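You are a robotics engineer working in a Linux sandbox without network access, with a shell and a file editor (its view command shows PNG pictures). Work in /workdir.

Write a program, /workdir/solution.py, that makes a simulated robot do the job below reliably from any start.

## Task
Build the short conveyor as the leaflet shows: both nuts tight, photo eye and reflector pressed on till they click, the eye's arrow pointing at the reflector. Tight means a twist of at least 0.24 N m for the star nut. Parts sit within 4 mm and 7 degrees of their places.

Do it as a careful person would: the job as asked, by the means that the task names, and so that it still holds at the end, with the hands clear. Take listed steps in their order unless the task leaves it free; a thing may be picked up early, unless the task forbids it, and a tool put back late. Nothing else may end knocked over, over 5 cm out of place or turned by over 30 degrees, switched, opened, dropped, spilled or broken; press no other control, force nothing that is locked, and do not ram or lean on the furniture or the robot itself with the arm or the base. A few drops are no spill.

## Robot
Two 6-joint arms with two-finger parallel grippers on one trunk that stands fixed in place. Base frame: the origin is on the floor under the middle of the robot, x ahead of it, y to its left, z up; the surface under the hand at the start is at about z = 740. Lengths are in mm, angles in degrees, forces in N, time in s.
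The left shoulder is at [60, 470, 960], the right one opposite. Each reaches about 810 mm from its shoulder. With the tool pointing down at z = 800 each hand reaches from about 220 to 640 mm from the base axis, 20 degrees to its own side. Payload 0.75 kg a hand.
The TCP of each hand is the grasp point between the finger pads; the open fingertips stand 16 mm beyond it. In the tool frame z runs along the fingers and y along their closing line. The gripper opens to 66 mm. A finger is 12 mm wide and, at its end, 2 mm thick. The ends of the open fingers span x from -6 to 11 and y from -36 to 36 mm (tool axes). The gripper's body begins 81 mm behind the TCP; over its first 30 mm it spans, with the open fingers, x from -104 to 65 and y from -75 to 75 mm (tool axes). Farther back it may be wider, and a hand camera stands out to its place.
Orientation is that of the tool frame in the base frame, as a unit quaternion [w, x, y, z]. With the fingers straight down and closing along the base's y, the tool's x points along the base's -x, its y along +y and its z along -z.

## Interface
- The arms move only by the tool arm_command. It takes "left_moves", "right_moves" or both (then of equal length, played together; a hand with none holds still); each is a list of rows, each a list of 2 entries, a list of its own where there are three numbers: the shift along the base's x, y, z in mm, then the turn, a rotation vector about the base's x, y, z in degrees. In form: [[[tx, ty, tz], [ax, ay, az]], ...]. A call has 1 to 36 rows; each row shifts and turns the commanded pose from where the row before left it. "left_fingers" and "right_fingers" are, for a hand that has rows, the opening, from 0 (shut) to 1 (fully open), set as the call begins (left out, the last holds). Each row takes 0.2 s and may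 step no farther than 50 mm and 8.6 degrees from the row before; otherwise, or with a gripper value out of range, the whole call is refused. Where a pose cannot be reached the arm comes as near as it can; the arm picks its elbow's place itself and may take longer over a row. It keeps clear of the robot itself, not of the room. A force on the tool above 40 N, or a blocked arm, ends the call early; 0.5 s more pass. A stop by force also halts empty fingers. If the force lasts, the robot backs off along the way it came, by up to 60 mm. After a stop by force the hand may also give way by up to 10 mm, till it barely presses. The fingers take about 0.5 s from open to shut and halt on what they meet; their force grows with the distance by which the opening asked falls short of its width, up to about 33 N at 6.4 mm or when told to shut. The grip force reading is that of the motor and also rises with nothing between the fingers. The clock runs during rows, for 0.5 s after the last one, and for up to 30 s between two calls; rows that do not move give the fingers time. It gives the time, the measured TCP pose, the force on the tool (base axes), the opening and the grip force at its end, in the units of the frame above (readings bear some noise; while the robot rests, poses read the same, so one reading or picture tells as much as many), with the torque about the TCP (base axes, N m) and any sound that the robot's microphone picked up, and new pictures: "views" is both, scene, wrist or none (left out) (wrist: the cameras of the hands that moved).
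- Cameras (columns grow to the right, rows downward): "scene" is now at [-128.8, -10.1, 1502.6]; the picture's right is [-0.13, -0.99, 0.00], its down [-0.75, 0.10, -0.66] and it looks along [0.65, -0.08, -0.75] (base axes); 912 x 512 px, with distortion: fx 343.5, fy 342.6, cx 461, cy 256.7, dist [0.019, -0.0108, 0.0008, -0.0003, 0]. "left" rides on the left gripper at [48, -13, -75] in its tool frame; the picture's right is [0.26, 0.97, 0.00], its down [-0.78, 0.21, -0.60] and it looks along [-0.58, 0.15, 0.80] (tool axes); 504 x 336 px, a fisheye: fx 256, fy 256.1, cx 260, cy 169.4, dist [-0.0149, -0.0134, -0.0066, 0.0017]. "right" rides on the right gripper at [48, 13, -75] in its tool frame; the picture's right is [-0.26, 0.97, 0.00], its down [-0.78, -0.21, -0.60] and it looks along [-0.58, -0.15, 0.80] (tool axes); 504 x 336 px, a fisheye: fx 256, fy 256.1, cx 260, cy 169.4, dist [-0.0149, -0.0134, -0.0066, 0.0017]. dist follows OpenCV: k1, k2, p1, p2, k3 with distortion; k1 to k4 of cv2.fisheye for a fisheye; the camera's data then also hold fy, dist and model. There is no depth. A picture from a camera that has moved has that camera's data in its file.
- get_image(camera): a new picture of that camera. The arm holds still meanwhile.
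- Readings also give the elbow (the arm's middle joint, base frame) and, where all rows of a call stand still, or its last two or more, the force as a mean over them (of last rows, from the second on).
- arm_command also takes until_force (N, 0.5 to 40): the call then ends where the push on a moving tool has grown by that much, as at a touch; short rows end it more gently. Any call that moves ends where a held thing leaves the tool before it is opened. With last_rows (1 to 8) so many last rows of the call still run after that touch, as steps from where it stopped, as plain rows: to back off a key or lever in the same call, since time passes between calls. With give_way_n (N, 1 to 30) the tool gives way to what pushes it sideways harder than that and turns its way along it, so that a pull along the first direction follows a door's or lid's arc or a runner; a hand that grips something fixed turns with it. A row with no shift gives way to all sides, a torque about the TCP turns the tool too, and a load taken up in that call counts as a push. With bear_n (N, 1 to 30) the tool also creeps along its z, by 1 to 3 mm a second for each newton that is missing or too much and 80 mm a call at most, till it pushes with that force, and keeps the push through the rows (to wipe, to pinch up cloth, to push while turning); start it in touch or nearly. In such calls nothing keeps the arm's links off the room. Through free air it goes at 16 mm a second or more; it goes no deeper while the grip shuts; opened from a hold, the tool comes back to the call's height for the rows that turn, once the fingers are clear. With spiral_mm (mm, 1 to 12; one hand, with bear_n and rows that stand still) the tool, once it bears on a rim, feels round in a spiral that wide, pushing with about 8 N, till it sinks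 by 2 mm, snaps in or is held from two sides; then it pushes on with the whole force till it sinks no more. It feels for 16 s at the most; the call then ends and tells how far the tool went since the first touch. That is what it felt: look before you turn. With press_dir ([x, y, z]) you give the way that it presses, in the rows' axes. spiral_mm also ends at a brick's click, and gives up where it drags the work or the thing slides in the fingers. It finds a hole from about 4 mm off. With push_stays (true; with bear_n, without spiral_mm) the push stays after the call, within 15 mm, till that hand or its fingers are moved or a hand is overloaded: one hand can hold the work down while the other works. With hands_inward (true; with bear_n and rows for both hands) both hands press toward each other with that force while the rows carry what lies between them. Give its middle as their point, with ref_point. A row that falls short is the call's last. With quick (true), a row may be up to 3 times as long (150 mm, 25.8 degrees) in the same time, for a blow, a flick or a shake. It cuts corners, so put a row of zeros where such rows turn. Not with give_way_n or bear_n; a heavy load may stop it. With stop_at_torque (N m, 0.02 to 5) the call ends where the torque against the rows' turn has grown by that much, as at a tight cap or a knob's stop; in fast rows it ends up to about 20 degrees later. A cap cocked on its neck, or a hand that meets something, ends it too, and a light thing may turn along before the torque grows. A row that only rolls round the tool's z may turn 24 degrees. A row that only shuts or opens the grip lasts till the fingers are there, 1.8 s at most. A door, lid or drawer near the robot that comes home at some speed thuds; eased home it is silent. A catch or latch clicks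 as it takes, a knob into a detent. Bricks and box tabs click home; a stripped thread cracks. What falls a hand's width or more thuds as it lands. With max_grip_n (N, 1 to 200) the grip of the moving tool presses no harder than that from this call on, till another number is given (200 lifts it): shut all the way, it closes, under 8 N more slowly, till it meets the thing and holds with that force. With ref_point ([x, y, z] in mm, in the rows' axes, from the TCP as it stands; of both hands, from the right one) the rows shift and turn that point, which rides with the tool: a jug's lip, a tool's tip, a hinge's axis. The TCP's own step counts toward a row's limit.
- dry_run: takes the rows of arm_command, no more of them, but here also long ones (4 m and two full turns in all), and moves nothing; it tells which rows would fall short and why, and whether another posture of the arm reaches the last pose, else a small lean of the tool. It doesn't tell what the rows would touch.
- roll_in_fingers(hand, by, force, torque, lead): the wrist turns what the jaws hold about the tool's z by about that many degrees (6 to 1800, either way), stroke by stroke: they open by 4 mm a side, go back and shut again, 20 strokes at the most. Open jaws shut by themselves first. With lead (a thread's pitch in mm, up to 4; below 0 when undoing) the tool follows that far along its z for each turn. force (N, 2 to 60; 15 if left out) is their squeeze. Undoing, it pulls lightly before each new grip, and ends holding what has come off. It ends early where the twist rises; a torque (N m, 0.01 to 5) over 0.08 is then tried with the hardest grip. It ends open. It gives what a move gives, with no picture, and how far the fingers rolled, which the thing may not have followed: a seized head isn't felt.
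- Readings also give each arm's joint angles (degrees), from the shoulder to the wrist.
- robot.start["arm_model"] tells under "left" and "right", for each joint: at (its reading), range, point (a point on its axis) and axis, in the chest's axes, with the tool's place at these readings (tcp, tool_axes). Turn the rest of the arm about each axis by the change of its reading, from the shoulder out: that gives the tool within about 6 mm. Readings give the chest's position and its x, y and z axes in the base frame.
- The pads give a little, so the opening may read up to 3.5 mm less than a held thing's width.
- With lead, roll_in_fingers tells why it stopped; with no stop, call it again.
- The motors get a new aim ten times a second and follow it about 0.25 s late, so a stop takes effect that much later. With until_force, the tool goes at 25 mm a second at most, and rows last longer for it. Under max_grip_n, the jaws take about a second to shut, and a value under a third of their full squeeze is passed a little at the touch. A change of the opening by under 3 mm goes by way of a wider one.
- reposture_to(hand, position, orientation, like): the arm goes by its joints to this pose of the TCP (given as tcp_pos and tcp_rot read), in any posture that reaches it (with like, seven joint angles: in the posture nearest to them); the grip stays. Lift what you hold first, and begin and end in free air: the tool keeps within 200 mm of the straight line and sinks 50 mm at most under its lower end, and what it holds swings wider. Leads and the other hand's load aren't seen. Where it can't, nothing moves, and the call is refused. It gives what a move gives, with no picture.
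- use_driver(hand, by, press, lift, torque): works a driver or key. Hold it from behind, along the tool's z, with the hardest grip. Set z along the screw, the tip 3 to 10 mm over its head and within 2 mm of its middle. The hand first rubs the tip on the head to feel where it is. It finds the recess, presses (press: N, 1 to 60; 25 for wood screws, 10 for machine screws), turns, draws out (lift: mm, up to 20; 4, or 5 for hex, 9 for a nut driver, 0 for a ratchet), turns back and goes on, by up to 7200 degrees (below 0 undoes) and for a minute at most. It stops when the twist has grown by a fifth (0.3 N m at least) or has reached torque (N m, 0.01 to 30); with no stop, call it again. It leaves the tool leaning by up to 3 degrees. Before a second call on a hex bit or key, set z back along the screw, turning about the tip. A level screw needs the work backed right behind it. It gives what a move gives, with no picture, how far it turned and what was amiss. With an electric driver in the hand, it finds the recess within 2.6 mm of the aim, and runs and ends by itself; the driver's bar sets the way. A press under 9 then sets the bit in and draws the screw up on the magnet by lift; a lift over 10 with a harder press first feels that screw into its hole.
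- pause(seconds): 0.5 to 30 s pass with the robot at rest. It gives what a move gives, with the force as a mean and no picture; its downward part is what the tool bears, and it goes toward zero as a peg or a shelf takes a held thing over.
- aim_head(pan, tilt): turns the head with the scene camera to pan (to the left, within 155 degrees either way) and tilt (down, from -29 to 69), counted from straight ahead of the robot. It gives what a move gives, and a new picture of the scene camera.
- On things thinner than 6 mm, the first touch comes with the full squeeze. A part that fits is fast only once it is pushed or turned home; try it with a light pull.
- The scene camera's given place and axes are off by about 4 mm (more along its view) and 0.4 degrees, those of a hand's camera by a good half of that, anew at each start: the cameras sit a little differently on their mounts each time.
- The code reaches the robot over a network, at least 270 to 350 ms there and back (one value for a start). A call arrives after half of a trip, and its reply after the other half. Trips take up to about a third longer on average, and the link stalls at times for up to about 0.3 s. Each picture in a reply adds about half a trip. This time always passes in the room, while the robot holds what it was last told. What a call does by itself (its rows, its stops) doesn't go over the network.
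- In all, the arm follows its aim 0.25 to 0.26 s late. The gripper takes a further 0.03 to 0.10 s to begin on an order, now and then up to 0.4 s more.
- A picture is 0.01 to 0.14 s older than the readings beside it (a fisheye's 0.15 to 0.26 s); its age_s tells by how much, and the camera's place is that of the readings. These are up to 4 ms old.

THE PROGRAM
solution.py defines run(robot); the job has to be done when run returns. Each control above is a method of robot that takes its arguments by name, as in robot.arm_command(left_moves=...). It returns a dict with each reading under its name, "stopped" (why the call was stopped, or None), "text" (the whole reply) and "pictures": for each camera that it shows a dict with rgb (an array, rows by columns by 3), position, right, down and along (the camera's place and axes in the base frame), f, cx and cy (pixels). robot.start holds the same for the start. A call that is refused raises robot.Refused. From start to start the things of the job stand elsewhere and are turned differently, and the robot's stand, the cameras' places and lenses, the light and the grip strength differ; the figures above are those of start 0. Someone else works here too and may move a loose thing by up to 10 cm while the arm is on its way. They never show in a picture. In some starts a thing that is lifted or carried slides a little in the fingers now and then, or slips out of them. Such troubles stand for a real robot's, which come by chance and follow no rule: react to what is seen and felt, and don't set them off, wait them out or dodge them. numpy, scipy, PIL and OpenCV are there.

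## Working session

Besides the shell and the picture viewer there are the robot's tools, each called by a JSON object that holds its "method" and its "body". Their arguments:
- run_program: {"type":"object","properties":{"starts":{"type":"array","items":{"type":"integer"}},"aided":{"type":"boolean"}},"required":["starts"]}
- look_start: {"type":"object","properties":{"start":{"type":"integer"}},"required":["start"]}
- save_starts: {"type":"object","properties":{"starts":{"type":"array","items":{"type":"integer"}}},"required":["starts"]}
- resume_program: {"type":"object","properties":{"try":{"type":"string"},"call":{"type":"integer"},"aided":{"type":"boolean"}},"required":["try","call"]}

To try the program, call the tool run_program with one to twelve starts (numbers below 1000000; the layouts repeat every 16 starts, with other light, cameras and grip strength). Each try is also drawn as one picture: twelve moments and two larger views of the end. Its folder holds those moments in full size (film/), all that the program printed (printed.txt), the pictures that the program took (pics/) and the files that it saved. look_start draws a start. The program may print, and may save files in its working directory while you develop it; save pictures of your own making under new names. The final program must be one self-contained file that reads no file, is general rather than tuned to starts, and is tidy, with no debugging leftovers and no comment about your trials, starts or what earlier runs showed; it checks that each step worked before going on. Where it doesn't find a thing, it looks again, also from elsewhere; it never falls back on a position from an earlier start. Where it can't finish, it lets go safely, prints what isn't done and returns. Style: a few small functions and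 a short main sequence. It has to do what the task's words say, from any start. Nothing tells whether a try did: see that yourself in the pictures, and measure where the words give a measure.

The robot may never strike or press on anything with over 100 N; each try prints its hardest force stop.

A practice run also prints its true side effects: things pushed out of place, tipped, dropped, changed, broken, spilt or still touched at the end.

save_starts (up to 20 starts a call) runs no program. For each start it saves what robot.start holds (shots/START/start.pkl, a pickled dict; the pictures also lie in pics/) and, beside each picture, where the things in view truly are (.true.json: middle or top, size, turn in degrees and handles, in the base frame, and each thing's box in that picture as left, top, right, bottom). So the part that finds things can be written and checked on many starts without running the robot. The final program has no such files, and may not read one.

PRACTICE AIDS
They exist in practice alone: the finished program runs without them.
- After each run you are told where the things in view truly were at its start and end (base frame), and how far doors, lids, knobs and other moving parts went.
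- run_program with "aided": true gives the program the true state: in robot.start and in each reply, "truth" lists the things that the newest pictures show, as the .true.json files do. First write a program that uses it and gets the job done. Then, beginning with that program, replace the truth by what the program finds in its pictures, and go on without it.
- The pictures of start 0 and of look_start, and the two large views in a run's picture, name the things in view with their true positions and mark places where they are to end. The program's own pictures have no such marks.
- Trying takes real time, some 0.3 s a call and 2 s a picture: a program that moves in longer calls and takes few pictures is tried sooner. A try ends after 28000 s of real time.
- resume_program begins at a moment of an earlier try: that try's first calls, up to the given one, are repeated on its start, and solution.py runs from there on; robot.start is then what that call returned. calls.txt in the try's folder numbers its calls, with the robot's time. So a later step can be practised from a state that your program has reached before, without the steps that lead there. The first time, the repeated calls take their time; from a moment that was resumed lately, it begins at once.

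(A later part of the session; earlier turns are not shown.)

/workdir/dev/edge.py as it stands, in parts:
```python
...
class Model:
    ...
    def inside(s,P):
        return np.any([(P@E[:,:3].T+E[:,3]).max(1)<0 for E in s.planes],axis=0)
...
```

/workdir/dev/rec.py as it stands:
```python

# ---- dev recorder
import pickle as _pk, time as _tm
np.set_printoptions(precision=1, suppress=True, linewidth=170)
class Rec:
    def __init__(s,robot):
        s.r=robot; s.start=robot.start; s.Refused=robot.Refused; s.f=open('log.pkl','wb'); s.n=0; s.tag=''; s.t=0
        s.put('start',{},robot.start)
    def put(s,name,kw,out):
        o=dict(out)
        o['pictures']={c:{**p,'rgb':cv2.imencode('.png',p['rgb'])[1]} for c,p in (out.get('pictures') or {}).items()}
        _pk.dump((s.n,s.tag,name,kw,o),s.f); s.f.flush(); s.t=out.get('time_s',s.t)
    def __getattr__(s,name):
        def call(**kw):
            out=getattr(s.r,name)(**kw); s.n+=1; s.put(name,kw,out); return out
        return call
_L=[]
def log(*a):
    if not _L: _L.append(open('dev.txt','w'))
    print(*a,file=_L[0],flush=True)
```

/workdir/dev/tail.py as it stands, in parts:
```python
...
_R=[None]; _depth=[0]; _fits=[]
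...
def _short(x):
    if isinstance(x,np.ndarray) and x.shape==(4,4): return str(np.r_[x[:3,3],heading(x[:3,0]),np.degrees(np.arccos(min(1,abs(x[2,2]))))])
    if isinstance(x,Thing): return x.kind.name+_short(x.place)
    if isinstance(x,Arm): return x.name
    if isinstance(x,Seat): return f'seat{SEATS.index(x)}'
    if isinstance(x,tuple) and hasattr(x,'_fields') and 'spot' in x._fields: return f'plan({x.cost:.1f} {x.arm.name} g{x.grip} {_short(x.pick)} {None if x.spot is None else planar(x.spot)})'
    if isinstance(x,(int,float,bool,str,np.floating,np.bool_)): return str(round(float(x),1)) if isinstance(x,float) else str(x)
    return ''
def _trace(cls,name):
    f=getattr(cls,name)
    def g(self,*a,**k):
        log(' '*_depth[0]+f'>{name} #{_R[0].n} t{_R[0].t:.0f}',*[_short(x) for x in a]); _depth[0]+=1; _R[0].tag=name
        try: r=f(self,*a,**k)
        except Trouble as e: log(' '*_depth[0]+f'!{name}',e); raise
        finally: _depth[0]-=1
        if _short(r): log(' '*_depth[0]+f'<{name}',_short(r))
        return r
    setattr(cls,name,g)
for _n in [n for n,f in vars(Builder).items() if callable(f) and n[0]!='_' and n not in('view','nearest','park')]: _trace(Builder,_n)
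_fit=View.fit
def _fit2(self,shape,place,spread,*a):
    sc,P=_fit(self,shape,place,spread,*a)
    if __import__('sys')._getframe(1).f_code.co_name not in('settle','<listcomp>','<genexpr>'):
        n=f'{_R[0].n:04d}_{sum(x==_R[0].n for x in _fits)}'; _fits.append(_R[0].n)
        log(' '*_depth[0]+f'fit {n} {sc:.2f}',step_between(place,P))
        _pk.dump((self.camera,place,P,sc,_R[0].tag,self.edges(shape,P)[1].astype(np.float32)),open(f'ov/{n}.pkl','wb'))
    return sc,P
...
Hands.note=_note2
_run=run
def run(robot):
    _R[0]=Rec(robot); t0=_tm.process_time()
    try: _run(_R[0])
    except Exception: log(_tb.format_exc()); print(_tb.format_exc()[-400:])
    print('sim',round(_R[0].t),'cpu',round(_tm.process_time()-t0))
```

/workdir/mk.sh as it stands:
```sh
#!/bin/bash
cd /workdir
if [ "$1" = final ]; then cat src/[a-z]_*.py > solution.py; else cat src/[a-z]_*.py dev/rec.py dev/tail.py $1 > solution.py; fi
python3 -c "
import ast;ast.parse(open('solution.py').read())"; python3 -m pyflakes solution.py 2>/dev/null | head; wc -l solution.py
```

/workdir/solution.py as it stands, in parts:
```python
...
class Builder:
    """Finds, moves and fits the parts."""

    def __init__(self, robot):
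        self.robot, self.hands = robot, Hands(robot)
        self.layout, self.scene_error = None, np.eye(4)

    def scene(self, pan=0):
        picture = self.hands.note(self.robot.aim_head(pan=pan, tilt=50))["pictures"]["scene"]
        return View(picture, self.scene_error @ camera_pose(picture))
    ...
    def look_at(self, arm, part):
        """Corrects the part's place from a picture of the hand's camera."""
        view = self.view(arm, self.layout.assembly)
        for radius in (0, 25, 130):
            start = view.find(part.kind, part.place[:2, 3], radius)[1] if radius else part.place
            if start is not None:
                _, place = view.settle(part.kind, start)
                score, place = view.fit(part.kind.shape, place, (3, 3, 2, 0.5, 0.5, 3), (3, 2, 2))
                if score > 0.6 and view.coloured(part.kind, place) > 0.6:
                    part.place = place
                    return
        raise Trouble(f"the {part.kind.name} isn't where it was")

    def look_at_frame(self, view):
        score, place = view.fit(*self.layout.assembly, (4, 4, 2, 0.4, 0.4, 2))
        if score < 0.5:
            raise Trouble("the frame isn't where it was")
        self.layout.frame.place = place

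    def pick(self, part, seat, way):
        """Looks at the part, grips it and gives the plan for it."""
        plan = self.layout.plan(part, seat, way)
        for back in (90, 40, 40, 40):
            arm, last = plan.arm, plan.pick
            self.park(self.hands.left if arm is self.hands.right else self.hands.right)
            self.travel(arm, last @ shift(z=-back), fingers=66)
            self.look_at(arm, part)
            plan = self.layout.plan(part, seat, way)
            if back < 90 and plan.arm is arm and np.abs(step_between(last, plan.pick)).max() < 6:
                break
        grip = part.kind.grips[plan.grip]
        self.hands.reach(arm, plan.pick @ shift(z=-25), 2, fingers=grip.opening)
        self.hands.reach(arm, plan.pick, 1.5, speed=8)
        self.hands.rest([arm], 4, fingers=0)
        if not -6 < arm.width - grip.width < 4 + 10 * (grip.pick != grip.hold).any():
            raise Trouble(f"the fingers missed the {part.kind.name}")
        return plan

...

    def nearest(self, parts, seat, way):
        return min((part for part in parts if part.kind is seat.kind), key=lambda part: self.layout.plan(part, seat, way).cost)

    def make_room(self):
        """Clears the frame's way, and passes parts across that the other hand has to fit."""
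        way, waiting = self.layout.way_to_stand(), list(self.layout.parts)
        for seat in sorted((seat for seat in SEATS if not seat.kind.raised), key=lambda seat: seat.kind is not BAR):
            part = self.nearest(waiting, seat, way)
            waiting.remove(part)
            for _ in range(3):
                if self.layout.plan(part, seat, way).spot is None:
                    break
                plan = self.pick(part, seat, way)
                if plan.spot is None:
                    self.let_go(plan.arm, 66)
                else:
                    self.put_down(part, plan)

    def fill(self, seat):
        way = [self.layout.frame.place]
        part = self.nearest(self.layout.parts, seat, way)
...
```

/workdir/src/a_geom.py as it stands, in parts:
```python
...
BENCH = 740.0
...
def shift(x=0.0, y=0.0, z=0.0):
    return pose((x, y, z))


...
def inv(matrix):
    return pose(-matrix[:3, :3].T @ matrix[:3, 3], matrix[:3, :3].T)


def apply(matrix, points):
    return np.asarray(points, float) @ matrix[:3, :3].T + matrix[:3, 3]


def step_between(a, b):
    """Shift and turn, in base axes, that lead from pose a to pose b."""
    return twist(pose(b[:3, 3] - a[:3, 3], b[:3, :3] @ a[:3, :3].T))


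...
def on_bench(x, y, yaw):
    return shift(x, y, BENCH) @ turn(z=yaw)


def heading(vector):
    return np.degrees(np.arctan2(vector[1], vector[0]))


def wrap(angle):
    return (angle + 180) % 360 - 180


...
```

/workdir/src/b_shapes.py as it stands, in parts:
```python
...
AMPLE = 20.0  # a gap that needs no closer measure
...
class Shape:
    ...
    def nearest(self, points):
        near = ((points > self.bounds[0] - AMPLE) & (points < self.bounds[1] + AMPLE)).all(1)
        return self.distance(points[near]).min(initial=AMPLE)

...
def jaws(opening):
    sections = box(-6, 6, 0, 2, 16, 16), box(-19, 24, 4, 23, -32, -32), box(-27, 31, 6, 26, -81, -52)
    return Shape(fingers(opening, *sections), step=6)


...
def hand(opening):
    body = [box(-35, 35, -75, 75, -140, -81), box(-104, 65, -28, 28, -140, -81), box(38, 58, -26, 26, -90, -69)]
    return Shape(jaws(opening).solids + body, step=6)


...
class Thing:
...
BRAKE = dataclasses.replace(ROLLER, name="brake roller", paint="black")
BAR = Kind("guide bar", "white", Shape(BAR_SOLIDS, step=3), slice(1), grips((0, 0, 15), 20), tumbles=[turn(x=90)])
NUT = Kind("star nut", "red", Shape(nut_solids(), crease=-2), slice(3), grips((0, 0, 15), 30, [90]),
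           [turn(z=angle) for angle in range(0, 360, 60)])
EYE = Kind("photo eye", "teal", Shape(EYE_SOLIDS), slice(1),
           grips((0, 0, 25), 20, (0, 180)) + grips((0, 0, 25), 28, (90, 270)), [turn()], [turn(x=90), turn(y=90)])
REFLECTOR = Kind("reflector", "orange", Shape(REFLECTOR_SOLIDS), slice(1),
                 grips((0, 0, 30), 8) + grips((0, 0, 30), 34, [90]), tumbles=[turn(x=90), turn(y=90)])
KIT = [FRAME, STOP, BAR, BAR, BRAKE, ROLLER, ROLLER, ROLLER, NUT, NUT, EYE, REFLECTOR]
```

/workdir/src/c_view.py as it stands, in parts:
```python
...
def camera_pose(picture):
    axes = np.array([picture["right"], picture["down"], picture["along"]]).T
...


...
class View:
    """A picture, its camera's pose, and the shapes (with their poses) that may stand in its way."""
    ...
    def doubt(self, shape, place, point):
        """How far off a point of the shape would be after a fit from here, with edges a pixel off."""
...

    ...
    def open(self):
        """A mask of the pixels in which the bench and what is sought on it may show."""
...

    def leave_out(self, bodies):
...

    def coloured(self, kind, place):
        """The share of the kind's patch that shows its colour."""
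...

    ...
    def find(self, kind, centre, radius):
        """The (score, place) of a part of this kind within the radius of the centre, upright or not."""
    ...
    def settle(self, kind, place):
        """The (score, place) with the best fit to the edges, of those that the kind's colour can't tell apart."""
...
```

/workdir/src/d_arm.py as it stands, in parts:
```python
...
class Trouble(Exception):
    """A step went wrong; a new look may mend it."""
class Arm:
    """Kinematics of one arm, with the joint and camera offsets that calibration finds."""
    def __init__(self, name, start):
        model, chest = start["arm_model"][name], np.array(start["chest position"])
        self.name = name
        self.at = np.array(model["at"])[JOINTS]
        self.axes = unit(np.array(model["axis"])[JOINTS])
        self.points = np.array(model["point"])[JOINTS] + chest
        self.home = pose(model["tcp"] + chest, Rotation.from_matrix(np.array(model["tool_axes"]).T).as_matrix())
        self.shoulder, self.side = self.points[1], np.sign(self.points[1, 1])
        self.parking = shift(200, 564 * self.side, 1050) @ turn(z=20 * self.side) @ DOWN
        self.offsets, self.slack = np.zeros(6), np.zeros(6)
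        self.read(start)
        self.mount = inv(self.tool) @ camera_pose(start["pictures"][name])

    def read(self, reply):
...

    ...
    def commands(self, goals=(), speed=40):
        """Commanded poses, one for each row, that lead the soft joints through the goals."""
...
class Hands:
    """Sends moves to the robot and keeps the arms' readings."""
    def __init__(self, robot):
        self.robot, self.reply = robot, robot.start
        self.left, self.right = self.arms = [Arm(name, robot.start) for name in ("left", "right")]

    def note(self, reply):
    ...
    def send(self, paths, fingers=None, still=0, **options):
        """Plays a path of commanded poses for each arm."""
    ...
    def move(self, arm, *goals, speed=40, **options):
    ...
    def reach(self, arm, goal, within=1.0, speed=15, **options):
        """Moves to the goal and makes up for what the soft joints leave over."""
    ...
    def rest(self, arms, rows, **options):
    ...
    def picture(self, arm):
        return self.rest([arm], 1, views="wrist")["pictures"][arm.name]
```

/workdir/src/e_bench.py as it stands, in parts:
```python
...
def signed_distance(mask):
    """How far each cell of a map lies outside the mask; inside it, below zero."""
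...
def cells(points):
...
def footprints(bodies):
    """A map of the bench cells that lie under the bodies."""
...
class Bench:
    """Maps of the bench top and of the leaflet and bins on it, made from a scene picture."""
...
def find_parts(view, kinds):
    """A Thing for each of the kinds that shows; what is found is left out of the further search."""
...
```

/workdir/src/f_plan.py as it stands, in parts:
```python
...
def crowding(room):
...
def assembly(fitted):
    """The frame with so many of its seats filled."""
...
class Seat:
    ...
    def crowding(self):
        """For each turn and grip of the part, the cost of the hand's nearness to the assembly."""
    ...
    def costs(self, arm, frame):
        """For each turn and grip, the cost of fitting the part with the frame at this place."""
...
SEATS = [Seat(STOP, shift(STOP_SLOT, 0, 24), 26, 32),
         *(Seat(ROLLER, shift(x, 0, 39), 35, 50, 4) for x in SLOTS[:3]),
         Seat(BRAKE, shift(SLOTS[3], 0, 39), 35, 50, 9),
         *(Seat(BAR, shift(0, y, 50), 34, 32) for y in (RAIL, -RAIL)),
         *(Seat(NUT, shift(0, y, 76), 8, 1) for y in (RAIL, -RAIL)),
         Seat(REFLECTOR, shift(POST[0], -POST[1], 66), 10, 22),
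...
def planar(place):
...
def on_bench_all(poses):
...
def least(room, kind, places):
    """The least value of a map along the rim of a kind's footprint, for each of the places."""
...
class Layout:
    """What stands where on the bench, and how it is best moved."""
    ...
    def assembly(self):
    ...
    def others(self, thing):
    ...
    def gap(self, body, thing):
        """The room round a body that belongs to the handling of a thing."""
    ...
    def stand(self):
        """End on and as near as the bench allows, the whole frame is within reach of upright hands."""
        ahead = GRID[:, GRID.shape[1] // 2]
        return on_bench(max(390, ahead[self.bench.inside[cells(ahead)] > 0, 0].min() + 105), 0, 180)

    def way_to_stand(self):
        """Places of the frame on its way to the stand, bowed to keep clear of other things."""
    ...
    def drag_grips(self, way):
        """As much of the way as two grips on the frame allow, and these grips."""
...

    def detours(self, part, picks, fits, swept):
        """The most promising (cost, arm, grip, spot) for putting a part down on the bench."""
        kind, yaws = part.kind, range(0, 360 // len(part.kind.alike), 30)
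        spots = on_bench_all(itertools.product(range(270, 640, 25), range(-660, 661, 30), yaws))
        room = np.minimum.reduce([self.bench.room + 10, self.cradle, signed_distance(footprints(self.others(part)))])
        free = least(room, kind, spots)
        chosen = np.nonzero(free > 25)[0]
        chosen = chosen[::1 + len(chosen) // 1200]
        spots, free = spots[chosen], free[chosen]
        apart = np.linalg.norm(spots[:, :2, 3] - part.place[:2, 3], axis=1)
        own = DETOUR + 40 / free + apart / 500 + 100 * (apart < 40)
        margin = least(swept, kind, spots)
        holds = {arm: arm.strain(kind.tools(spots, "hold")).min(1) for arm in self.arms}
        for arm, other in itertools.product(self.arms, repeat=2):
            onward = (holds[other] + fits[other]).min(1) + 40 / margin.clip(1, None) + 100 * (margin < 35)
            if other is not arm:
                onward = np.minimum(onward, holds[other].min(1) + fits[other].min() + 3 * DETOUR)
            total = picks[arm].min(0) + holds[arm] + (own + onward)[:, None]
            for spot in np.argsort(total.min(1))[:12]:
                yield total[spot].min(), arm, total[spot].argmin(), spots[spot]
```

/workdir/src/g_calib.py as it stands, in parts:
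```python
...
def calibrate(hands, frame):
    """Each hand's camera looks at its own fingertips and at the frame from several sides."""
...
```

```bash
cd /workdir && cat > src/h_job.py <<'E'
# ---------------------------------------------------------------- handling

@dataclasses.dataclass
class Load:
    """A part in a hand, and its pose in the tool frame."""
    arm: Arm
    part: Thing
    grip: Grip
    held: np.ndarray

    def tool_for(self, place):
        return place @ inv(self.held)


class Builder:
    """Finds, moves and fits the parts."""

    def __init__(self, robot):
        self.robot, self.hands = robot, Hands(robot)
        self.layout, self.load, self.scene_error = None, None, np.eye(4)

    def scene(self, pan=0):
        picture = self.hands.note(self.robot.aim_head(pan=pan, tilt=50))["pictures"]["scene"]
        return View(picture, self.scene_error @ camera_pose(picture))

    def get_ready(self):
        self.hands.send({arm: arm.commands([arm.parking]) for arm in self.hands.arms}, fingers=66)
        view = self.scene()
        bench = Bench(view)
        view.open = view.open * bench.pixels
        things = find_parts(view, KIT)
        frame = calibrate(self.hands, things[0].place)
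        self.scene_error = shift(*(frame - things[0].place)[:2, 3])
        for thing in things:
            thing.place = self.scene_error @ thing.place
        things[0].place = frame
        self.layout = Layout(self.hands.arms, bench, things)

    def survey(self):
        """Looks over the bench, with both hands out of the way, for parts that aren't where they were."""
        layout = self.layout
        for arm in self.hands.arms:
            self.park(arm)
        view = self.scene()
        view.open = view.open * layout.bench.pixels
        there = [part for part in layout.parts if view.coloured(part.kind, part.place) > 0.5]
        view.leave_out([part.body for part in there] + [layout.assembly])
        for part in layout.parts:
            for found in find_parts(view, [part.kind]) if part not in there else ():
                part.place = found.place

    def park(self, arm):
        if np.linalg.norm((arm.tool - arm.parking)[:3, 3]) > 60:
            self.travel(arm, arm.parking)

    def bodies(self, arm, tool):
        """The hand, and what it holds, at a pose of the tool."""
        load = [(self.load.part.kind.shape, tool @ self.load.held)] if self.load and self.load.arm is arm else []
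        return [(hand(round(arm.width)), tool), *load]

    def room(self, arm, tool):
        return min(self.layout.gap(body, self.load and self.load.part) for body in self.bodies(arm, tool))

    def travel(self, arm, goal, **options):
        """Takes the hand to the goal over whatever stands between."""
        start, best = arm.tool, (-np.inf,)
        way = arm.way(start, goal)
        for level in min(start[2, 3], goal[2, 3]) + np.arange(0, 220, 15):
            heights = np.linspace(max(start[2, 3], level), max(goal[2, 3], level), len(way))
            raised = [shift(z=height - tool[2, 3]) @ tool for height, tool in zip(heights, way)]
            room = min(self.room(arm, tool) for tool in raised)
            best = max(best, (room - level / 50, raised), key=first)
            if room >= AMPLE:
                break
        up, over = best[1][0], best[1][-1]
        if up[2, 3] > start[2, 3] + 5:
            self.hands.move(arm, up, speed=20)
        self.hands.move(arm, over, speed=35, **options)
        if over[2, 3] > goal[2, 3] + 5:
            self.hands.move(arm, goal, speed=20)

    def view(self, arm):
        picture = self.hands.picture(arm)
        return View(picture, arm.tool @ arm.mount, [(jaws(round(arm.width)), arm.tool)])

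    def look_at(self, arm, part):
        """Corrects the part's place from a picture of the hand's camera."""
        view = self.view(arm)
        view.blockers.append(self.layout.assembly)
        for radius in (0, 25, 130):
            start = view.find(part.kind, part.place[:2, 3], radius)[1] if radius else part.place
            if start is not None:
                _, place = view.settle(part.kind, start)
                score, place = view.fit(part.kind.shape, place, (3, 3, 2, 0.5, 0.5, 3), (3, 2, 2))
                if score > 0.6 and view.coloured(part.kind, place) > 0.6:
                    part.place = place
                    return
        raise Trouble(f"the {part.kind.name} isn't where it was")

    def look_at_frame(self, view):
        """The frame's pose as this arm, bent by its load, has to reckon with it."""
        shape, place = self.layout.assembly
        fits = [view.fit(shape, shift(z=bent) @ place, (6, 6, 6, 1, 1, 2), (8, 6, 4, 3, 2, 2)) for bent in (0, 5, 10)]
        score, place = max(fits, key=first)
        if score < 0.5:
            raise Trouble("the frame isn't where it was")
        self.layout.frame.place = on_bench(*planar(place))
        return place

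    def look_in_hand(self):
        """Finds how the held part sits in the fingers; gives a view of what lies beyond it."""
        load = self.load
        view = self.view(load.arm)
        own = View(view.picture, load.arm.mount, [(jaws(round(load.arm.width)), np.eye(4))])
        starts = [shift(z=slid) @ load.held for slid in (0, -4, 4, 8)]
        score, held = max((own.fit(load.part.kind.shape, start, (3, 0.7, 3, 1, 4, 1), (8, 6, 4, 3, 2, 2))
                           for start in starts), key=first)
        if score < 0.4 or load.arm.width < 2:
            raise Trouble(f"the {load.part.kind.name} is not in the hand")
        load.held, load.part.place = held, load.arm.tool @ held
        view.blockers.append(load.part.body)
        return view

    def close_in(self, arm, goal, opening):
        """Takes the open fingers along their length to the goal."""
        self.hands.reach(arm, goal @ shift(z=-28), 3, fingers=opening)
        self.hands.move(arm, goal @ shift(z=-10), speed=8)
        self.hands.reach(arm, goal, 1.5, speed=8)

    def pick(self, part, seat, way):
        """Looks at the part, grips it and gives the plan for it."""
        plan = self.layout.plan(part, seat, way)
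        for back in (90, 45, 45, 45):
            arm, last = plan.arm, plan.pick
            self.park(self.hands.left if arm is self.hands.right else self.hands.right)
            self.travel(arm, last @ shift(z=-back), fingers=66)
            self.look_at(arm, part)
            plan = self.layout.plan(part, seat, way)
            if back < 90 and plan.arm is arm and np.abs(step_between(last, plan.pick)).max() < 6:
                break
        grip = part.kind.grips[plan.grip]
        self.close_in(arm, plan.pick, grip.opening)
        off = (inv(plan.pick) @ arm.tool)[:3, 3]
        self.hands.rest([arm], 4, fingers=0)
        if not -6 < arm.width - grip.width < 4 + 10 * (grip.pick != grip.hold).any():
            raise Trouble(f"the fingers missed the {part.kind.name}")
        self.load = Load(arm, part, grip, inv(grip.hold @ shift(off[0], 0, off[2])))
        return plan

    def let_go(self, arm, opening):
        self.load = None
        self.hands.rest([arm], 3, fingers=opening)
        self.hands.move(arm, arm.tool @ shift(z=-45), speed=10)

    def put_down(self, spot):
        load, arm = self.load, self.load.arm
        spot = min(spot @ load.part.kind.alike, key=lambda place: arm.strain(load.tool_for(place)))
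        self.travel(arm, load.tool_for(shift(z=30) @ spot))
        self.look_in_hand()
        self.hands.reach(arm, load.tool_for(shift(z=12) @ spot), 3)
        self.hands.move(arm, load.tool_for(shift(z=-1) @ spot), speed=5)
        load.part.place = spot
        self.let_go(arm, load.grip.opening)

    def outlook(self, over):
        """A tool pose near this one from which the camera sees enough of the frame past the held part."""
        arm, best = self.load.arm, (np.inf,)
        point = apply(inv(self.layout.frame.place) @ over, self.load.held[:3, 3])
        for aside in sorted(itertools.product(*[range(-80, 81, 40)] * 2, (0, 30)), key=np.linalg.norm):
            tool = shift(*aside) @ over
            cost = np.linalg.norm(aside) / 200 + (arm.strain(tool) - arm.strain(over)).clip(0) / 10
            if cost < best[0] - 0.15:
                view = View(self.hands.last_picture[arm], tool @ arm.mount, self.bodies(arm, tool))
                view.blockers[0] = jaws(round(arm.width)), tool
                cost += view.doubt(*self.layout.assembly, point) + crowding(self.room(arm, tool)) / 2
                best = min(best, (cost, tool), key=first)
        return best[1]

    def line_up(self, target, height):
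        """Brings the held part to a height over its target on the frame; gives the tool pose for the target."""
        load, arm = self.load, self.load.arm
        self.travel(arm, self.outlook(load.tool_for(shift(z=height + 15) @ self.layout.frame.place @ target)))
        frame = self.look_at_frame(self.look_in_hand())
        self.travel(arm, load.tool_for(shift(z=height + 15) @ frame @ target))
        for _ in range(3):
            view = self.look_in_hand()
            frame = view.fit(self.layout.assembly[0], frame, (1, 1, 1, 0.2, 0.2, 0.2), (3, 2, 2))[1]
            goal = load.tool_for(frame @ target)
            for above in (8, 3, 0):
                self.hands.move(arm, shift(z=height + above) @ goal, speed=8)
            if np.linalg.norm(step_between(arm.tool, goal) * (1, 1, 0, 2, 2, 2)) < 1.5:
                break
            self.hands.move(arm, shift(z=height + 15) @ goal)
        return goal

    def lower(self, goal, depth):
        """Lets the held part down to the goal, feeling round where it catches."""
        arm = self.load.arm
        for height in np.linspace(depth, 0, 1 + int(np.ceil(depth / 7)))[1:]:
            for _ in range(2):
                self.hands.move(arm, shift(z=height) @ goal, speed=5)
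                if arm.tool[2, 3] < goal[2, 3] + height + 2.5:
                    break
            else:
                self.hands.rest([arm], 4, bear_n=8, spiral_mm=4, press_dir=[0, 0, -1])
                if arm.tool[2, 3] > goal[2, 3] + height + 2.5:
                    raise Trouble(f"the {self.load.part.kind.name} doesn't go in")

    def fit(self, seat, grip):
        load, arm, kind = self.load, self.load.arm, seat.kind
        target = shift(z=seat.drop) @ seat.place @ kind.alike[seat.costs(arm, self.layout.frame.place)[:, grip].argmin()]
        free = seat.depth - seat.drop
        goal = self.line_up(target, free + 3)
        if kind is NUT:
            self.lower(shift(z=free) @ goal, 3)
            self.hands.rest([arm], 4, bear_n=6, spiral_mm=3)
            for _ in range(3):
                self.hands.note(self.robot.roll_in_fingers(hand=arm.name, by=1800, torque=0.4, lead=1.25))
                if "twist" in self.hands.reply["text"]:
                    break
        elif kind in (EYE, REFLECTOR):
            self.lower(shift(z=5) @ goal, free - 2)
            self.hands.rest([arm], 8, bear_n=20, press_dir=[0, 0, -1])
        else:
            self.lower(goal, free + 3)
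        load.part.place = arm.tool @ load.held
        self.let_go(arm, load.grip.width + (5 if kind is BRAKE else 10))
        self.check(arm, load.part, seat)

    def check(self, arm, part, seat):
        self.hands.rest([arm], 2, fingers=66)
        view = self.view(arm)
        view.blockers.append(part.body)
        frame = self.look_at_frame(view)
        view.blockers[-1] = self.layout.assembly[0], frame
        view.fit(part.kind.shape, frame @ seat.place, (3, 3, 3, 2, 2, 2))
        self.layout.parts.remove(part)
        self.layout.fitted += 1

    def drag(self, way):
        """Two hands take the frame along as much of the way as their reach allows."""
        hands, layout = self.hands, self.layout
        way, grips = layout.drag_grips(way)
        for arm, grip in grips.items():
            self.travel(arm, way[0] @ grip.pick @ shift(z=-70), fingers=grip.opening + 8)
            self.close_in(arm, self.look_at_frame(self.view(arm)) @ grip.pick, grip.opening + 8)
        error = layout.frame.place @ inv(way[0])
        hands.rest(hands.arms, 4, fingers=0)
        try:
            for piece in np.array_split(way[1:], 1 + len(way) // 6):
                hands.send({arm: arm.commands(shift(z=2) @ error @ piece @ grip.hold) for arm, grip in grips.items()})
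        finally:
            ends = [planar(arm.tool @ inv(grip.hold)) for arm, grip in grips.items()]
            layout.frame.place = on_bench(*np.mean(ends, axis=0)[:2], ends[0][2] + wrap(ends[1][2] - ends[0][2]) / 2)
        hands.rest(hands.arms, 3, fingers=42)
        hands.send({arm: arm.commands([arm.tool @ shift(z=-60)], 15) for arm in grips})
        self.look_at_frame(self.view(hands.left))

    def carry(self, part, seat, way):
        plan = self.pick(part, seat, way)
        if plan.spot is not None:
            self.put_down(plan.spot)
        elif len(way) > 1:
            self.let_go(plan.arm, 66)
        else:
            self.fit(seat, plan.grip)

    def step(self):
        """Clears the frame's way, takes the frame to its stand, or brings the next part toward its seat."""
        layout = self.layout
        if layout.frame_at_stand():
            seat, way = SEATS[layout.fitted], [layout.frame.place]
            return self.carry(layout.nearest(layout.parts, seat, way), seat, way)
        way, waiting = layout.way_to_stand(), list(layout.parts)
        for seat in sorted(SEATS[layout.fitted:], key=lambda seat: seat.kind is not BAR):
            if not seat.kind.raised:
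                part = layout.nearest(waiting, seat, way)
                waiting.remove(part)
                if layout.plan(part, seat, way).spot is not None:
                    return self.carry(part, seat, way)
        self.drag(way)

    def clear_hands(self):
        if self.load and self.load.arm.width > 2:
            self.put_down(self.layout.free_spot(self.load))
        self.load = None
        for arm in self.hands.arms:
            if arm.tool[2, 3] < BENCH + 130:
                self.let_go(arm, min(arm.width + 14, 66))


E
cat > src/z_main.py <<'E'
def run(robot):
    builder, troubles = Builder(robot), 0
    builder.get_ready()
    while builder.layout.fitted < len(SEATS) and troubles < 4:
        try:
            builder.step()
        except Trouble as trouble:
            print("Trouble:", trouble)
            troubles += 1
            builder.clear_hands()
        builder.survey()
    for seat in SEATS[builder.layout.fitted:]:
        print("Not done: the", seat.kind.name)
E
python3 - <<'E'
p='/workdir/src/d_arm.py'; s=open(p).read()
s=s.replace('''        self.robot, self.reply = robot, robot.start
''','''        self.robot, self.reply, self.last_picture = robot, robot.start, {}
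''')
s=s.replace('''        return self.rest([arm], 1, views="wrist")["pictures"][arm.name]
''','''        self.last_picture[arm] = self.rest([arm], 1, views="wrist")["pictures"][arm.name]
        return self.last_picture[arm]
''')
open(p,'w').write(s)
p='/workdir/src/f_plan.py'; s=open(p).read()
s=s.replace('''        return on_bench(max(390, ahead[self.bench.inside[cells(ahead)] > 0, 0].min() + 105), 0, 180)
''','''        edge = ahead[self.bench.inside[cells(ahead)] > 0, 0].min()
        return on_bench(max(np.clip(edge + 172, 385, 425), edge + 105), 0, 180)

    def frame_at_stand(self):
        off = np.abs(step_between(self.frame.place, self.stand())) / (10, 12, 9, 9, 9, 4)
        return off.max() < (4 if self.fitted else 1)
''')
s=s.replace('''    def detours(self''','''    def nearest(self, parts, seat, way):
        return min((part for part in parts if part.kind is seat.kind), key=lambda part: self.plan(part, seat, way).cost)

    def spots(self, part):
        """Free places for a part on the bench, and the room round each."""
        yaws = range(0, 360 // min(len(part.kind.alike), 6), 30)
        spots = on_bench_all(itertools.product(range(270, 640, 25), range(-660, 661, 30), yaws))
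        room = np.minimum.reduce([self.bench.room + 10, self.cradle, signed_distance(footprints(self.others(part)))])
        free = least(room, part.kind, spots)
        chosen = np.nonzero(free > 25)[0]
        chosen = chosen[::1 + len(chosen) // 1200]
        return spots[chosen], free[chosen]

    def free_spot(self, load):
        spots, free = self.spots(load.part)
        apart = np.linalg.norm(spots[:, :2, 3] - load.arm.tool[:2, 3], axis=1)
        strain = load.arm.strain(load.tool_for(spots[:, None] @ load.part.kind.alike)).min(1)
        return spots[np.argmin(strain + 100 / free + apart / 200)]

    def detours(self''')
a=s.index("        kind, yaws = part.kind, range(0, 360 // len"); b=s.index("        apart = np.linalg.norm(spots[:, :2, 3] - part.place")
s=s[:a]+"        kind, (spots, free) = part.kind, self.spots(part)\n"+s[b:]
open(p,'w').write(s)

p='/workdir/dev/tail.py'; s=open(p).read()
s=s.replace("n not in('view','nearest','park')","n not in('view','park','bodies','room','scene')")
s=s.replace("        if _short(r): log(","        if name in('look_at','look_in_hand','look_at_frame','check'): _truth(self,name,a,r)\n        if _short(r): log(")
s=s.replace("def _trace(",'''_DZ={'conveyor frame':42,'guide bar':13,'star nut':10,'end stop':30,'photo eye':19,'reflector':22}
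def _true(b,name,P):
    T=[t for t in b.hands.reply.get('truth') or [] if name in t['name'] and 'cradle' not in t['name']]
    if T:
        t=min(T,key=lambda t:np.linalg.norm(t['centre']-P[:3,3])); c=apply(P,(0,0,_DZ.get(t['name'],0)))
        log(' '*_depth[0]+' T',name,'est-true',c-t['centre'],'yaw %.1f true %.0f tilt %.0f'%(heading(P[:3,0]),t['yaw'],t['tilt']),np.array(t['centre']))
def _truth(b,name,a,r):
    if name=='look_at': _true(b,a[1].kind.name,a[1].place)
    if name=='look_in_hand': _true(b,b.load.part.kind.name,b.load.part.place)
    if name=='look_at_frame': _true(b,'frame',r)
    if name=='check': _true(b,a[1].kind.name,b.layout.frame.place@a[2].place)
def _trace(''')
s=s.replace("f_code.co_name not in('settle','<listcomp>','<genexpr>')","f_code.co_name not in('settle',) and __import__('sys')._getframe(2).f_code.co_name!='settle'")
s=s.replace('''_run=run
''','''_step=Builder.step
def _step2(self):
    L=self.layout; K={k:i for i,k in enumerate(KIT)}
    _pk.dump(dict(t=_R[0].t,arms=[vars(a) for a in self.hands.arms],bench=vars(L.bench),fitted=L.fitted,cradle=L.cradle,err=self.scene_error,
        things=[(K[t.kind],t.place) for t in [L.frame]+L.parts],pics=[self.hands.last_picture[a] for a in self.hands.arms]),open(f'state_{_R[0].n:04d}.pkl','wb'))
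    return _step(self)
Builder.step=_step2
def _resume(robot):
    import glob
    for f in sorted(glob.glob('/workdir/runs/'+open('/workdir/dev/resume.txt').read().strip()+'/state_*.pkl')):
        S=_pk.load(open(f,'rb'))
        if abs(S['t']-robot.start['time_s'])<.3: break
    else: raise SystemExit('no state')
    def hinit(self,robot):
        self.robot,self.reply=robot,robot.start; self.left,self.right=self.arms=[Arm.__new__(Arm) for _ in 'lr']
        for a,d in zip(self.arms,S['arms']): vars(a).update(d)
        self.last_picture=dict(zip(self.arms,S['pics']))
    def ready(self):
        b=Bench.__new__(Bench); vars(b).update(S['bench']); self.scene_error=S['err']
        self.layout=Layout(self.hands.arms,b,[Thing(KIT[k],P) for k,P in S['things']]); self.layout.fitted=S['fitted']; self.layout.cradle=S['cradle']
    Hands.__init__=hinit; Builder.get_ready=ready
_run=run
''')
s=s.replace("    _R[0]=Rec(robot); t0=_tm.process_time()\n","    _R[0]=Rec(robot); t0=_tm.process_time()\n    if robot.start['time_s']>1: _resume(robot)\n")
open(p,'w').write(s)
E
./mk.sh
```

```text
1418 solution.py
```

{"method": "run_program", "body": {"starts": [0,1,2,4,5,7], "aided": true}}

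```text
start 0: the program ran to its end; ended at 582 s after 234 calls; force stops 2, the hardest at 40 N; side effects: cv roller1 is still touched; picture: runs/011_start0/film.png
truly, at the start (base frame, mm): conveyor frame middle [544.0, -78.0, 782.0], turned -88.0 degrees; plain roller middle [366.0, 273.0, 769.0], turned -3.0 degrees; plain roller middle [526.0, 264.0, 769.0], turned -3.0 degrees; plain roller middle [606.0, 259.0, 769.0], turned -3.0 degrees; brake roller middle [446.0, 268.0, 769.0], turned -3.0 degrees; end stop middle [562.0, -453.0, 770.0], turned 79.0 degrees; guide bar middle [297.0, -46.0, 753.0], turned -89.0 degrees; guide bar middle [349.0, -111.0, 753.0], turned 90.0 degrees; star nut middle [473.0, -308.0, 750.0], turned -145.0 degrees; star nut middle [553.0, -305.0, 750.0], turned -129.0 degrees; photo eye middle [307.0, -379.0, 759.0], turned 30.0 degrees; reflector middle [318.0, -445.0, 762.0], turned 81.0 degrees; roller cradle middle [486.0, 266.0, 746.0], turned -93.0 degrees
truly, at the end (base frame, mm): conveyor frame middle [415.0, 3.0, 782.0], turned 180.0 degrees; plain roller middle [366.0, 273.0, 769.0], turned -3.0 degrees; plain roller middle [527.0, 4.0, 793.0], turned 1.0 degrees; plain roller middle [606.0, 259.0, 769.0], turned -3.0 degrees; brake roller middle [446.0, 268.0, 769.0], turned -3.0 degrees; end stop middle [259.0, 4.0, 795.0], turned 179.0 degrees; guide bar middle [560.0, 480.0, 753.0], turned 0.0 degrees; guide bar middle [515.0, -600.0, 753.0], turned -1.0 degrees; star nut middle [473.0, -308.0, 750.0], turned -145.0 degrees; star nut middle [291.0, 209.0, 750.0], turned -91.0 degrees; photo eye middle [307.0, -379.0, 759.0], turned 30.0 degrees; reflector middle [318.0, -445.0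, 762.0], turned 81.0 degrees; roller cradle middle [486.0, 266.0, 746.0], turned -93.0 degrees; leaflet middle [826.0, -162.0, 873.0], turned -97.0 degrees
Trouble: the plain roller doesn't go in
 line 659, in move
    return self.send({arm: arm.commands(goals, speed)}, **options)
           ~~~~~~~~~^^^^^^^^^^^^^^^^^^^^^^^^^^^^^^^^^^^^^^^^^^^^^^
  File "solution.py", line 655, in send
    raise Trouble(stopped)
<run_path>.Trouble: stopped in row 4 (left hand): the force on the tool passed its limit at 40 N (the readings are from after the stop); the commanded pose is now the measured one

sim 582 cpu 116

start 1: the program ran to its end; ended at 500 s after 188 calls; force stops 2, the hardest at 40 N; side effects: cv roller0 is still touched; cv roller0 does not stay where it was left; picture: runs/011_start1/film.png
truly, at the start (base frame, mm): conveyor frame middle [512.0, 47.0, 782.0], turned -88.0 degrees; plain roller middle [425.0, 383.0, 769.0], turned 4.0 degrees; plain roller middle [584.0, 396.0, 769.0], turned 4.0 degrees; plain roller middle [664.0, 402.0, 769.0], turned 4.0 degrees; brake roller middle [504.0, 390.0, 769.0], turned 4.0 degrees; end stop middle [653.0, -296.0, 770.0], turned 148.0 degrees; guide bar middle [302.0, 69.0, 753.0], turned -88.0 degrees; guide bar middle [351.0, 14.0, 753.0], turned -88.0 degrees; star nut middle [436.0, -217.0, 750.0], turned -5.0 degrees; star nut middle [525.0, -202.0, 750.0], turned -173.0 degrees; photo eye middle [304.0, -257.0, 759.0], turned -46.0 degrees; reflector middle [418.0, -281.0, 762.0], turned -67.0 degrees; roller cradle middle [544.0, 393.0, 746.0], turned -86.0 degrees
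truly, at the end (base frame, mm): conveyor frame middle [404.0, 5.0, 780.0], turned -179.0 degrees; plain roller middle [513.0, 9.0, 823.0], turned 6.0 degrees; plain roller middle [584.0, 396.0, 769.0], turned 3.0 degrees; plain roller middle [664.0, 402.0, 769.0], turned 3.0 degrees; brake roller middle [504.0, 390.0, 769.0], turned 3.0 degrees; end stop middle [247.0, 4.0, 791.0], turned -179.0 degrees; guide bar middle [492.0, 575.0, 753.0], turned 0.0 degrees; guide bar middle [497.0, -479.0, 753.0], turned -180.0 degrees; star nut middle [436.0, -217.0, 750.0], turned -5.0 degrees; star nut middle [319.0, 212.0, 750.0], turned -90.0 degrees; photo eye middle [304.0, -257.0, 759.0], turned -46.0 degrees; reflector middle [418.0, -281.0, 762.0], turned -67.0 degrees; leaflet middle [818.0, 50.0, 873.0], turned -102.0 degrees; roller cradle middle [544.0, 393.0, 746.0], turned -86.0 degrees
Trouble: stopped in row 1 (left hand): the force on the tool passed its limit at 40 N (the readings are from after the stop); the commanded pose is now the measured one
 line 659, in move
    return self.send({arm: arm.commands(goals, speed)}, **options)
           ~~~~~~~~~^^^^^^^^^^^^^^^^^^^^^^^^^^^^^^^^^^^^^^^^^^^^^^
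  File "solution.py", line 655, in send
    raise Trouble(stopped)
<run_path>.Trouble: stopped in row 5 (left hand): the force on the tool passed its limit at 40 N (the readings are from after the stop); the commanded pose is now the measured one

sim 500 cpu 99

start 2: the program ran to its end; ended at 622 s after 244 calls; force stops 3, the hardest at 40 N; side effects: cv roller1 is still touched; cv roller1 does not stay where it was left; picture: runs/011_start2/film.png
truly, at the start (base frame, mm): conveyor frame middle [543.0, -73.0, 782.0], turned -95.0 degrees; plain roller middle [399.0, 222.0, 769.0], turned 14.0 degrees; plain roller middle [554.0, 260.0, 769.0], turned 14.0 degrees; plain roller middle [632.0, 279.0, 769.0], turned 14.0 degrees; brake roller middle [477.0, 241.0, 769.0], turned 14.0 degrees; end stop middle [616.0, -459.0, 770.0], turned 89.0 degrees; guide bar middle [301.0, -76.0, 753.0], turned -87.0 degrees; guide bar middle [364.0, -75.0, 753.0], turned -88.0 degrees; star nut middle [482.0, -345.0, 750.0], turned -123.0 degrees; star nut middle [387.0, -388.0, 750.0], turned -104.0 degrees; photo eye middle [353.0, -309.0, 759.0], turned -64.0 degrees; reflector middle [430.0, -522.0, 762.0], turned -19.0 degrees; roller cradle middle [515.0, 250.0, 746.0], turned -76.0 degrees
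truly, at the end (base frame, mm): conveyor frame middle [414.0, 1.0, 782.0], turned 180.0 degrees; plain roller middle [399.0, 222.0, 769.0], turned 14.0 degrees; plain roller middle [522.0, 8.0, 821.0], turned 4.0 degrees; plain roller middle [632.0, 279.0, 769.0], turned 14.0 degrees; brake roller middle [477.0, 241.0, 769.0], turned 14.0 degrees; end stop middle [258.0, 0.0, 795.0], turned 180.0 degrees; guide bar middle [508.0, 476.0, 753.0], turned 179.0 degrees; guide bar middle [524.0, -636.0, 753.0], turned 180.0 degrees; star nut middle [299.0, 207.0, 750.0], turned -91.0 degrees; star nut middle [387.0, -388.0, 750.0], turned -104.0 degrees; photo eye middle [353.0, -309.0, 759.0], turned -64.0 degrees; reflector middle [430.0, -522.0, 762.0], turned -19.0 degrees; roller cradle middle [515.0, 250.0, 746.0], turned -76.0 degrees; leaflet middle [819.0, -153.0, 873.0], turned -94.0 degrees
Trouble: stopped in row 5 (left hand): the force on the tool passed its limit at 40 N (the readings are from after the stop); the commanded pose is now the measured one
Trouble: stopped in row 2 (left hand): the force on the tool passed its limit at 40 N (the readings are from after the stop); the commanded pose is now the measured one
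 line 659, in move
    return self.send({arm: arm.commands(goals, speed)}, **options)
           ~~~~~~~~~^^^^^^^^^^^^^^^^^^^^^^^^^^^^^^^^^^^^^^^^^^^^^^
  File "solution.py", line 655, in send
    raise Trouble(stopped)
<run_path>.Trouble: stopped in row 4 (left hand): the force on the tool passed its limit at 40 N (the readings are from after the stop); the commanded pose is now the measured one

sim 622 cpu 120

start 4: the program ran to its end; ended at 535 s after 194 calls; force stops 0; side effects: cv stop is still touched; cv stop does not stay where it was left; picture: runs/011_start4/film.png
truly, at the start (base frame, mm): conveyor frame middle [494.0, -22.0, 782.0], turned -90.0 degrees; plain roller middle [360.0, 280.0, 769.0], turned 20.0 degrees; plain roller middle [510.0, 333.0, 769.0], turned 20.0 degrees; plain roller middle [586.0, 360.0, 769.0], turned 20.0 degrees; brake roller middle [435.0, 307.0, 769.0], turned 20.0 degrees; end stop middle [532.0, -348.0, 770.0], turned 21.0 degrees; guide bar middle [268.0, -59.0, 753.0], turned -90.0 degrees; guide bar middle [341.0, -12.0, 753.0], turned -86.0 degrees; star nut middle [443.0, -274.0, 750.0], turned 67.0 degrees; star nut middle [448.0, -331.0, 750.0], turned -24.0 degrees; photo eye middle [381.0, -343.0, 759.0], turned 70.0 degrees; reflector middle [360.0, -448.0, 762.0], turned -3.0 degrees
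truly, at the end (base frame, mm): conveyor frame middle [380.0, 1.0, 782.0], turned -179.0 degrees; plain roller middle [360.0, 280.0, 769.0], turned 20.0 degrees; plain roller middle [510.0, 333.0, 769.0], turned 20.0 degrees; plain roller middle [586.0, 360.0, 769.0], turned 20.0 degrees; brake roller middle [435.0, 307.0, 769.0], turned 20.0 degrees; end stop middle [379.0, -211.0, 804.0], turned 90.0 degrees; guide bar middle [469.0, -571.0, 753.0], turned -180.0 degrees; guide bar middle [505.0, 543.0, 753.0], turned 1.0 degrees; star nut middle [317.0, 451.0, 750.0], turned -149.0 degrees; star nut middle [448.0, -331.0, 750.0], turned -24.0 degrees; photo eye middle [381.0, -343.0, 759.0], turned 70.0 degrees; reflector middle [360.0, -448.0, 762.0], turned -3.0 degrees; leaflet middle [767.0, -98.0, 873.0], turned -82.0 degrees
Trouble: the end stop doesn't go in
 try: r=f(self,*a,**k)
           ~^^^^^^^^^^^^^
  File "solution.py", line 1169, in put_down
    self.look_in_hand()
    ~~~~~~~~~~~~~~~~~^^
  File "solution.py", line 1363, in g
    try: r=f(self,*a,**k)
           ~^^^^^^^^^^^^^
  File "solution.py", line 1129, in look_in_hand
    raise Trouble(f"the {load.part.kind.name} is not in the hand")
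<run_path>.Trouble: the end stop is not in the hand

sim 535 cpu 98

start 5: the program ran to its end; ended at 547 s after 210 calls; force stops 2, the hardest at 40 N; side effects: cv roller1 is still touched; cv roller1 does not stay where it was left; picture: runs/011_start5/film.png
truly, at the start (base frame, mm): conveyor frame middle [544.0, 3.0, 782.0], turned -99.0 degrees; plain roller middle [402.0, 440.0, 769.0], turned -26.0 degrees; plain roller middle [546.0, 369.0, 769.0], turned -26.0 degrees; plain roller middle [618.0, 334.0, 769.0], turned -26.0 degrees; brake roller middle [474.0, 404.0, 769.0], turned -26.0 degrees; end stop middle [512.0, -344.0, 770.0], turned -41.0 degrees; guide bar middle [305.0, 191.0, 753.0], turned 87.0 degrees; guide bar middle [364.0, 34.0, 753.0], turned 92.0 degrees; star nut middle [317.0, -200.0, 750.0], turned -91.0 degrees; star nut middle [368.0, -199.0, 750.0], turned 171.0 degrees; photo eye middle [350.0, -288.0, 759.0], turned 16.0 degrees; reflector middle [386.0, -437.0, 762.0], turned -155.0 degrees; roller cradle middle [510.0, 387.0, 746.0], turned -116.0 degrees
truly, at the end (base frame, mm): conveyor frame middle [411.0, 0.0, 782.0], turned -180.0 degrees; plain roller middle [402.0, 440.0, 769.0], turned -26.0 degrees; plain roller middle [521.0, 1.0, 821.0], turned 3.0 degrees; plain roller middle [617.0, 334.0, 769.0], turned -26.0 degrees; brake roller middle [474.0, 405.0, 769.0], turned -26.0 degrees; end stop middle [256.0, 0.0, 795.0], turned 0.0 degrees; guide bar middle [499.0, -536.0, 753.0], turned -179.0 degrees; star nut middle [346.0, 240.0, 750.0], turned 0.0 degrees; star nut middle [368.0, -199.0, 750.0], turned 171.0 degrees; photo eye middle [350.0, -288.0, 759.0], turned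 16.0 degrees; reflector middle [386.0, -437.0, 762.0], turned -155.0 degrees; leaflet middle [838.0, 133.0, 873.0], turned -82.0 degrees; roller cradle middle [510.0, 387.0, 746.0], turned -116.0 degrees
Trouble: stopped in row 1 (left hand): the force on the tool passed its limit at 40 N (the readings are from after the stop); the commanded pose is now the measured one
 line 659, in move
    return self.send({arm: arm.commands(goals, speed)}, **options)
           ~~~~~~~~~^^^^^^^^^^^^^^^^^^^^^^^^^^^^^^^^^^^^^^^^^^^^^^
  File "solution.py", line 655, in send
    raise Trouble(stopped)
<run_path>.Trouble: stopped in row 3 (left hand): the force on the tool passed its limit at 40 N (the readings are from after the stop); the commanded pose is now the measured one

sim 547 cpu 105

start 7: the program ran to its end; ended at 691 s after 265 calls; force stops 0; side effects: none; picture: runs/011_start7/film.png
truly, at the start (base frame, mm): conveyor frame middle [542.0, 4.0, 782.0], turned -87.0 degrees; plain roller middle [454.0, 292.0, 769.0], turned 8.0 degrees; plain roller middle [612.0, 315.0, 769.0], turned 8.0 degrees; plain roller middle [691.0, 326.0, 769.0], turned 8.0 degrees; brake roller middle [533.0, 303.0, 769.0], turned 8.0 degrees; end stop middle [551.0, -223.0, 770.0], turned -91.0 degrees; guide bar middle [306.0, -33.0, 753.0], turned -84.0 degrees; guide bar middle [388.0, -16.0, 753.0], turned -89.0 degrees; star nut middle [597.0, -318.0, 750.0], turned 123.0 degrees; star nut middle [532.0, -323.0, 750.0], turned 113.0 degrees; photo eye middle [347.0, -310.0, 759.0], turned -107.0 degrees; reflector middle [359.0, -405.0, 762.0], turned -35.0 degrees
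truly, at the end (base frame, mm): conveyor frame middle [404.0, 4.0, 780.0], turned -179.0 degrees; plain roller middle [455.0, 292.0, 769.0], turned 9.0 degrees; plain roller middle [519.0, 4.0, 777.0], turned -179.0 degrees; plain roller middle [692.0, 326.0, 769.0], turned 8.0 degrees; brake roller middle [534.0, 303.0, 769.0], turned 9.0 degrees; end stop middle [249.0, 4.0, 791.0], turned 1.0 degrees; guide bar middle [498.0, -541.0, 753.0], turned -180.0 degrees; guide bar middle [495.0, 511.0, 753.0], turned 180.0 degrees; star nut middle [343.0, 302.0, 750.0], turned 179.0 degrees; star nut middle [532.0, -323.0, 750.0], turned 113.0 degrees; photo eye middle [347.0, -310.0, 759.0], turned -107.0 degrees; reflector middle [359.0, -405.0, 762.0], turned -35.0 degrees
Trouble: the plain roller isn't where it was
Trouble: the plain roller isn't where it was
Trouble: the plain roller isn't where it was
Trouble: the plain roller isn't where it was
Not done: the plain roller
Not done: the plain roller
Not done: the brake roller
Not done: the guide bar
Not done: the guide bar
Not done: the star nut
Not done: the star nut
Not done: the reflector
Not done: the photo eye
sim 691 cpu 128
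```

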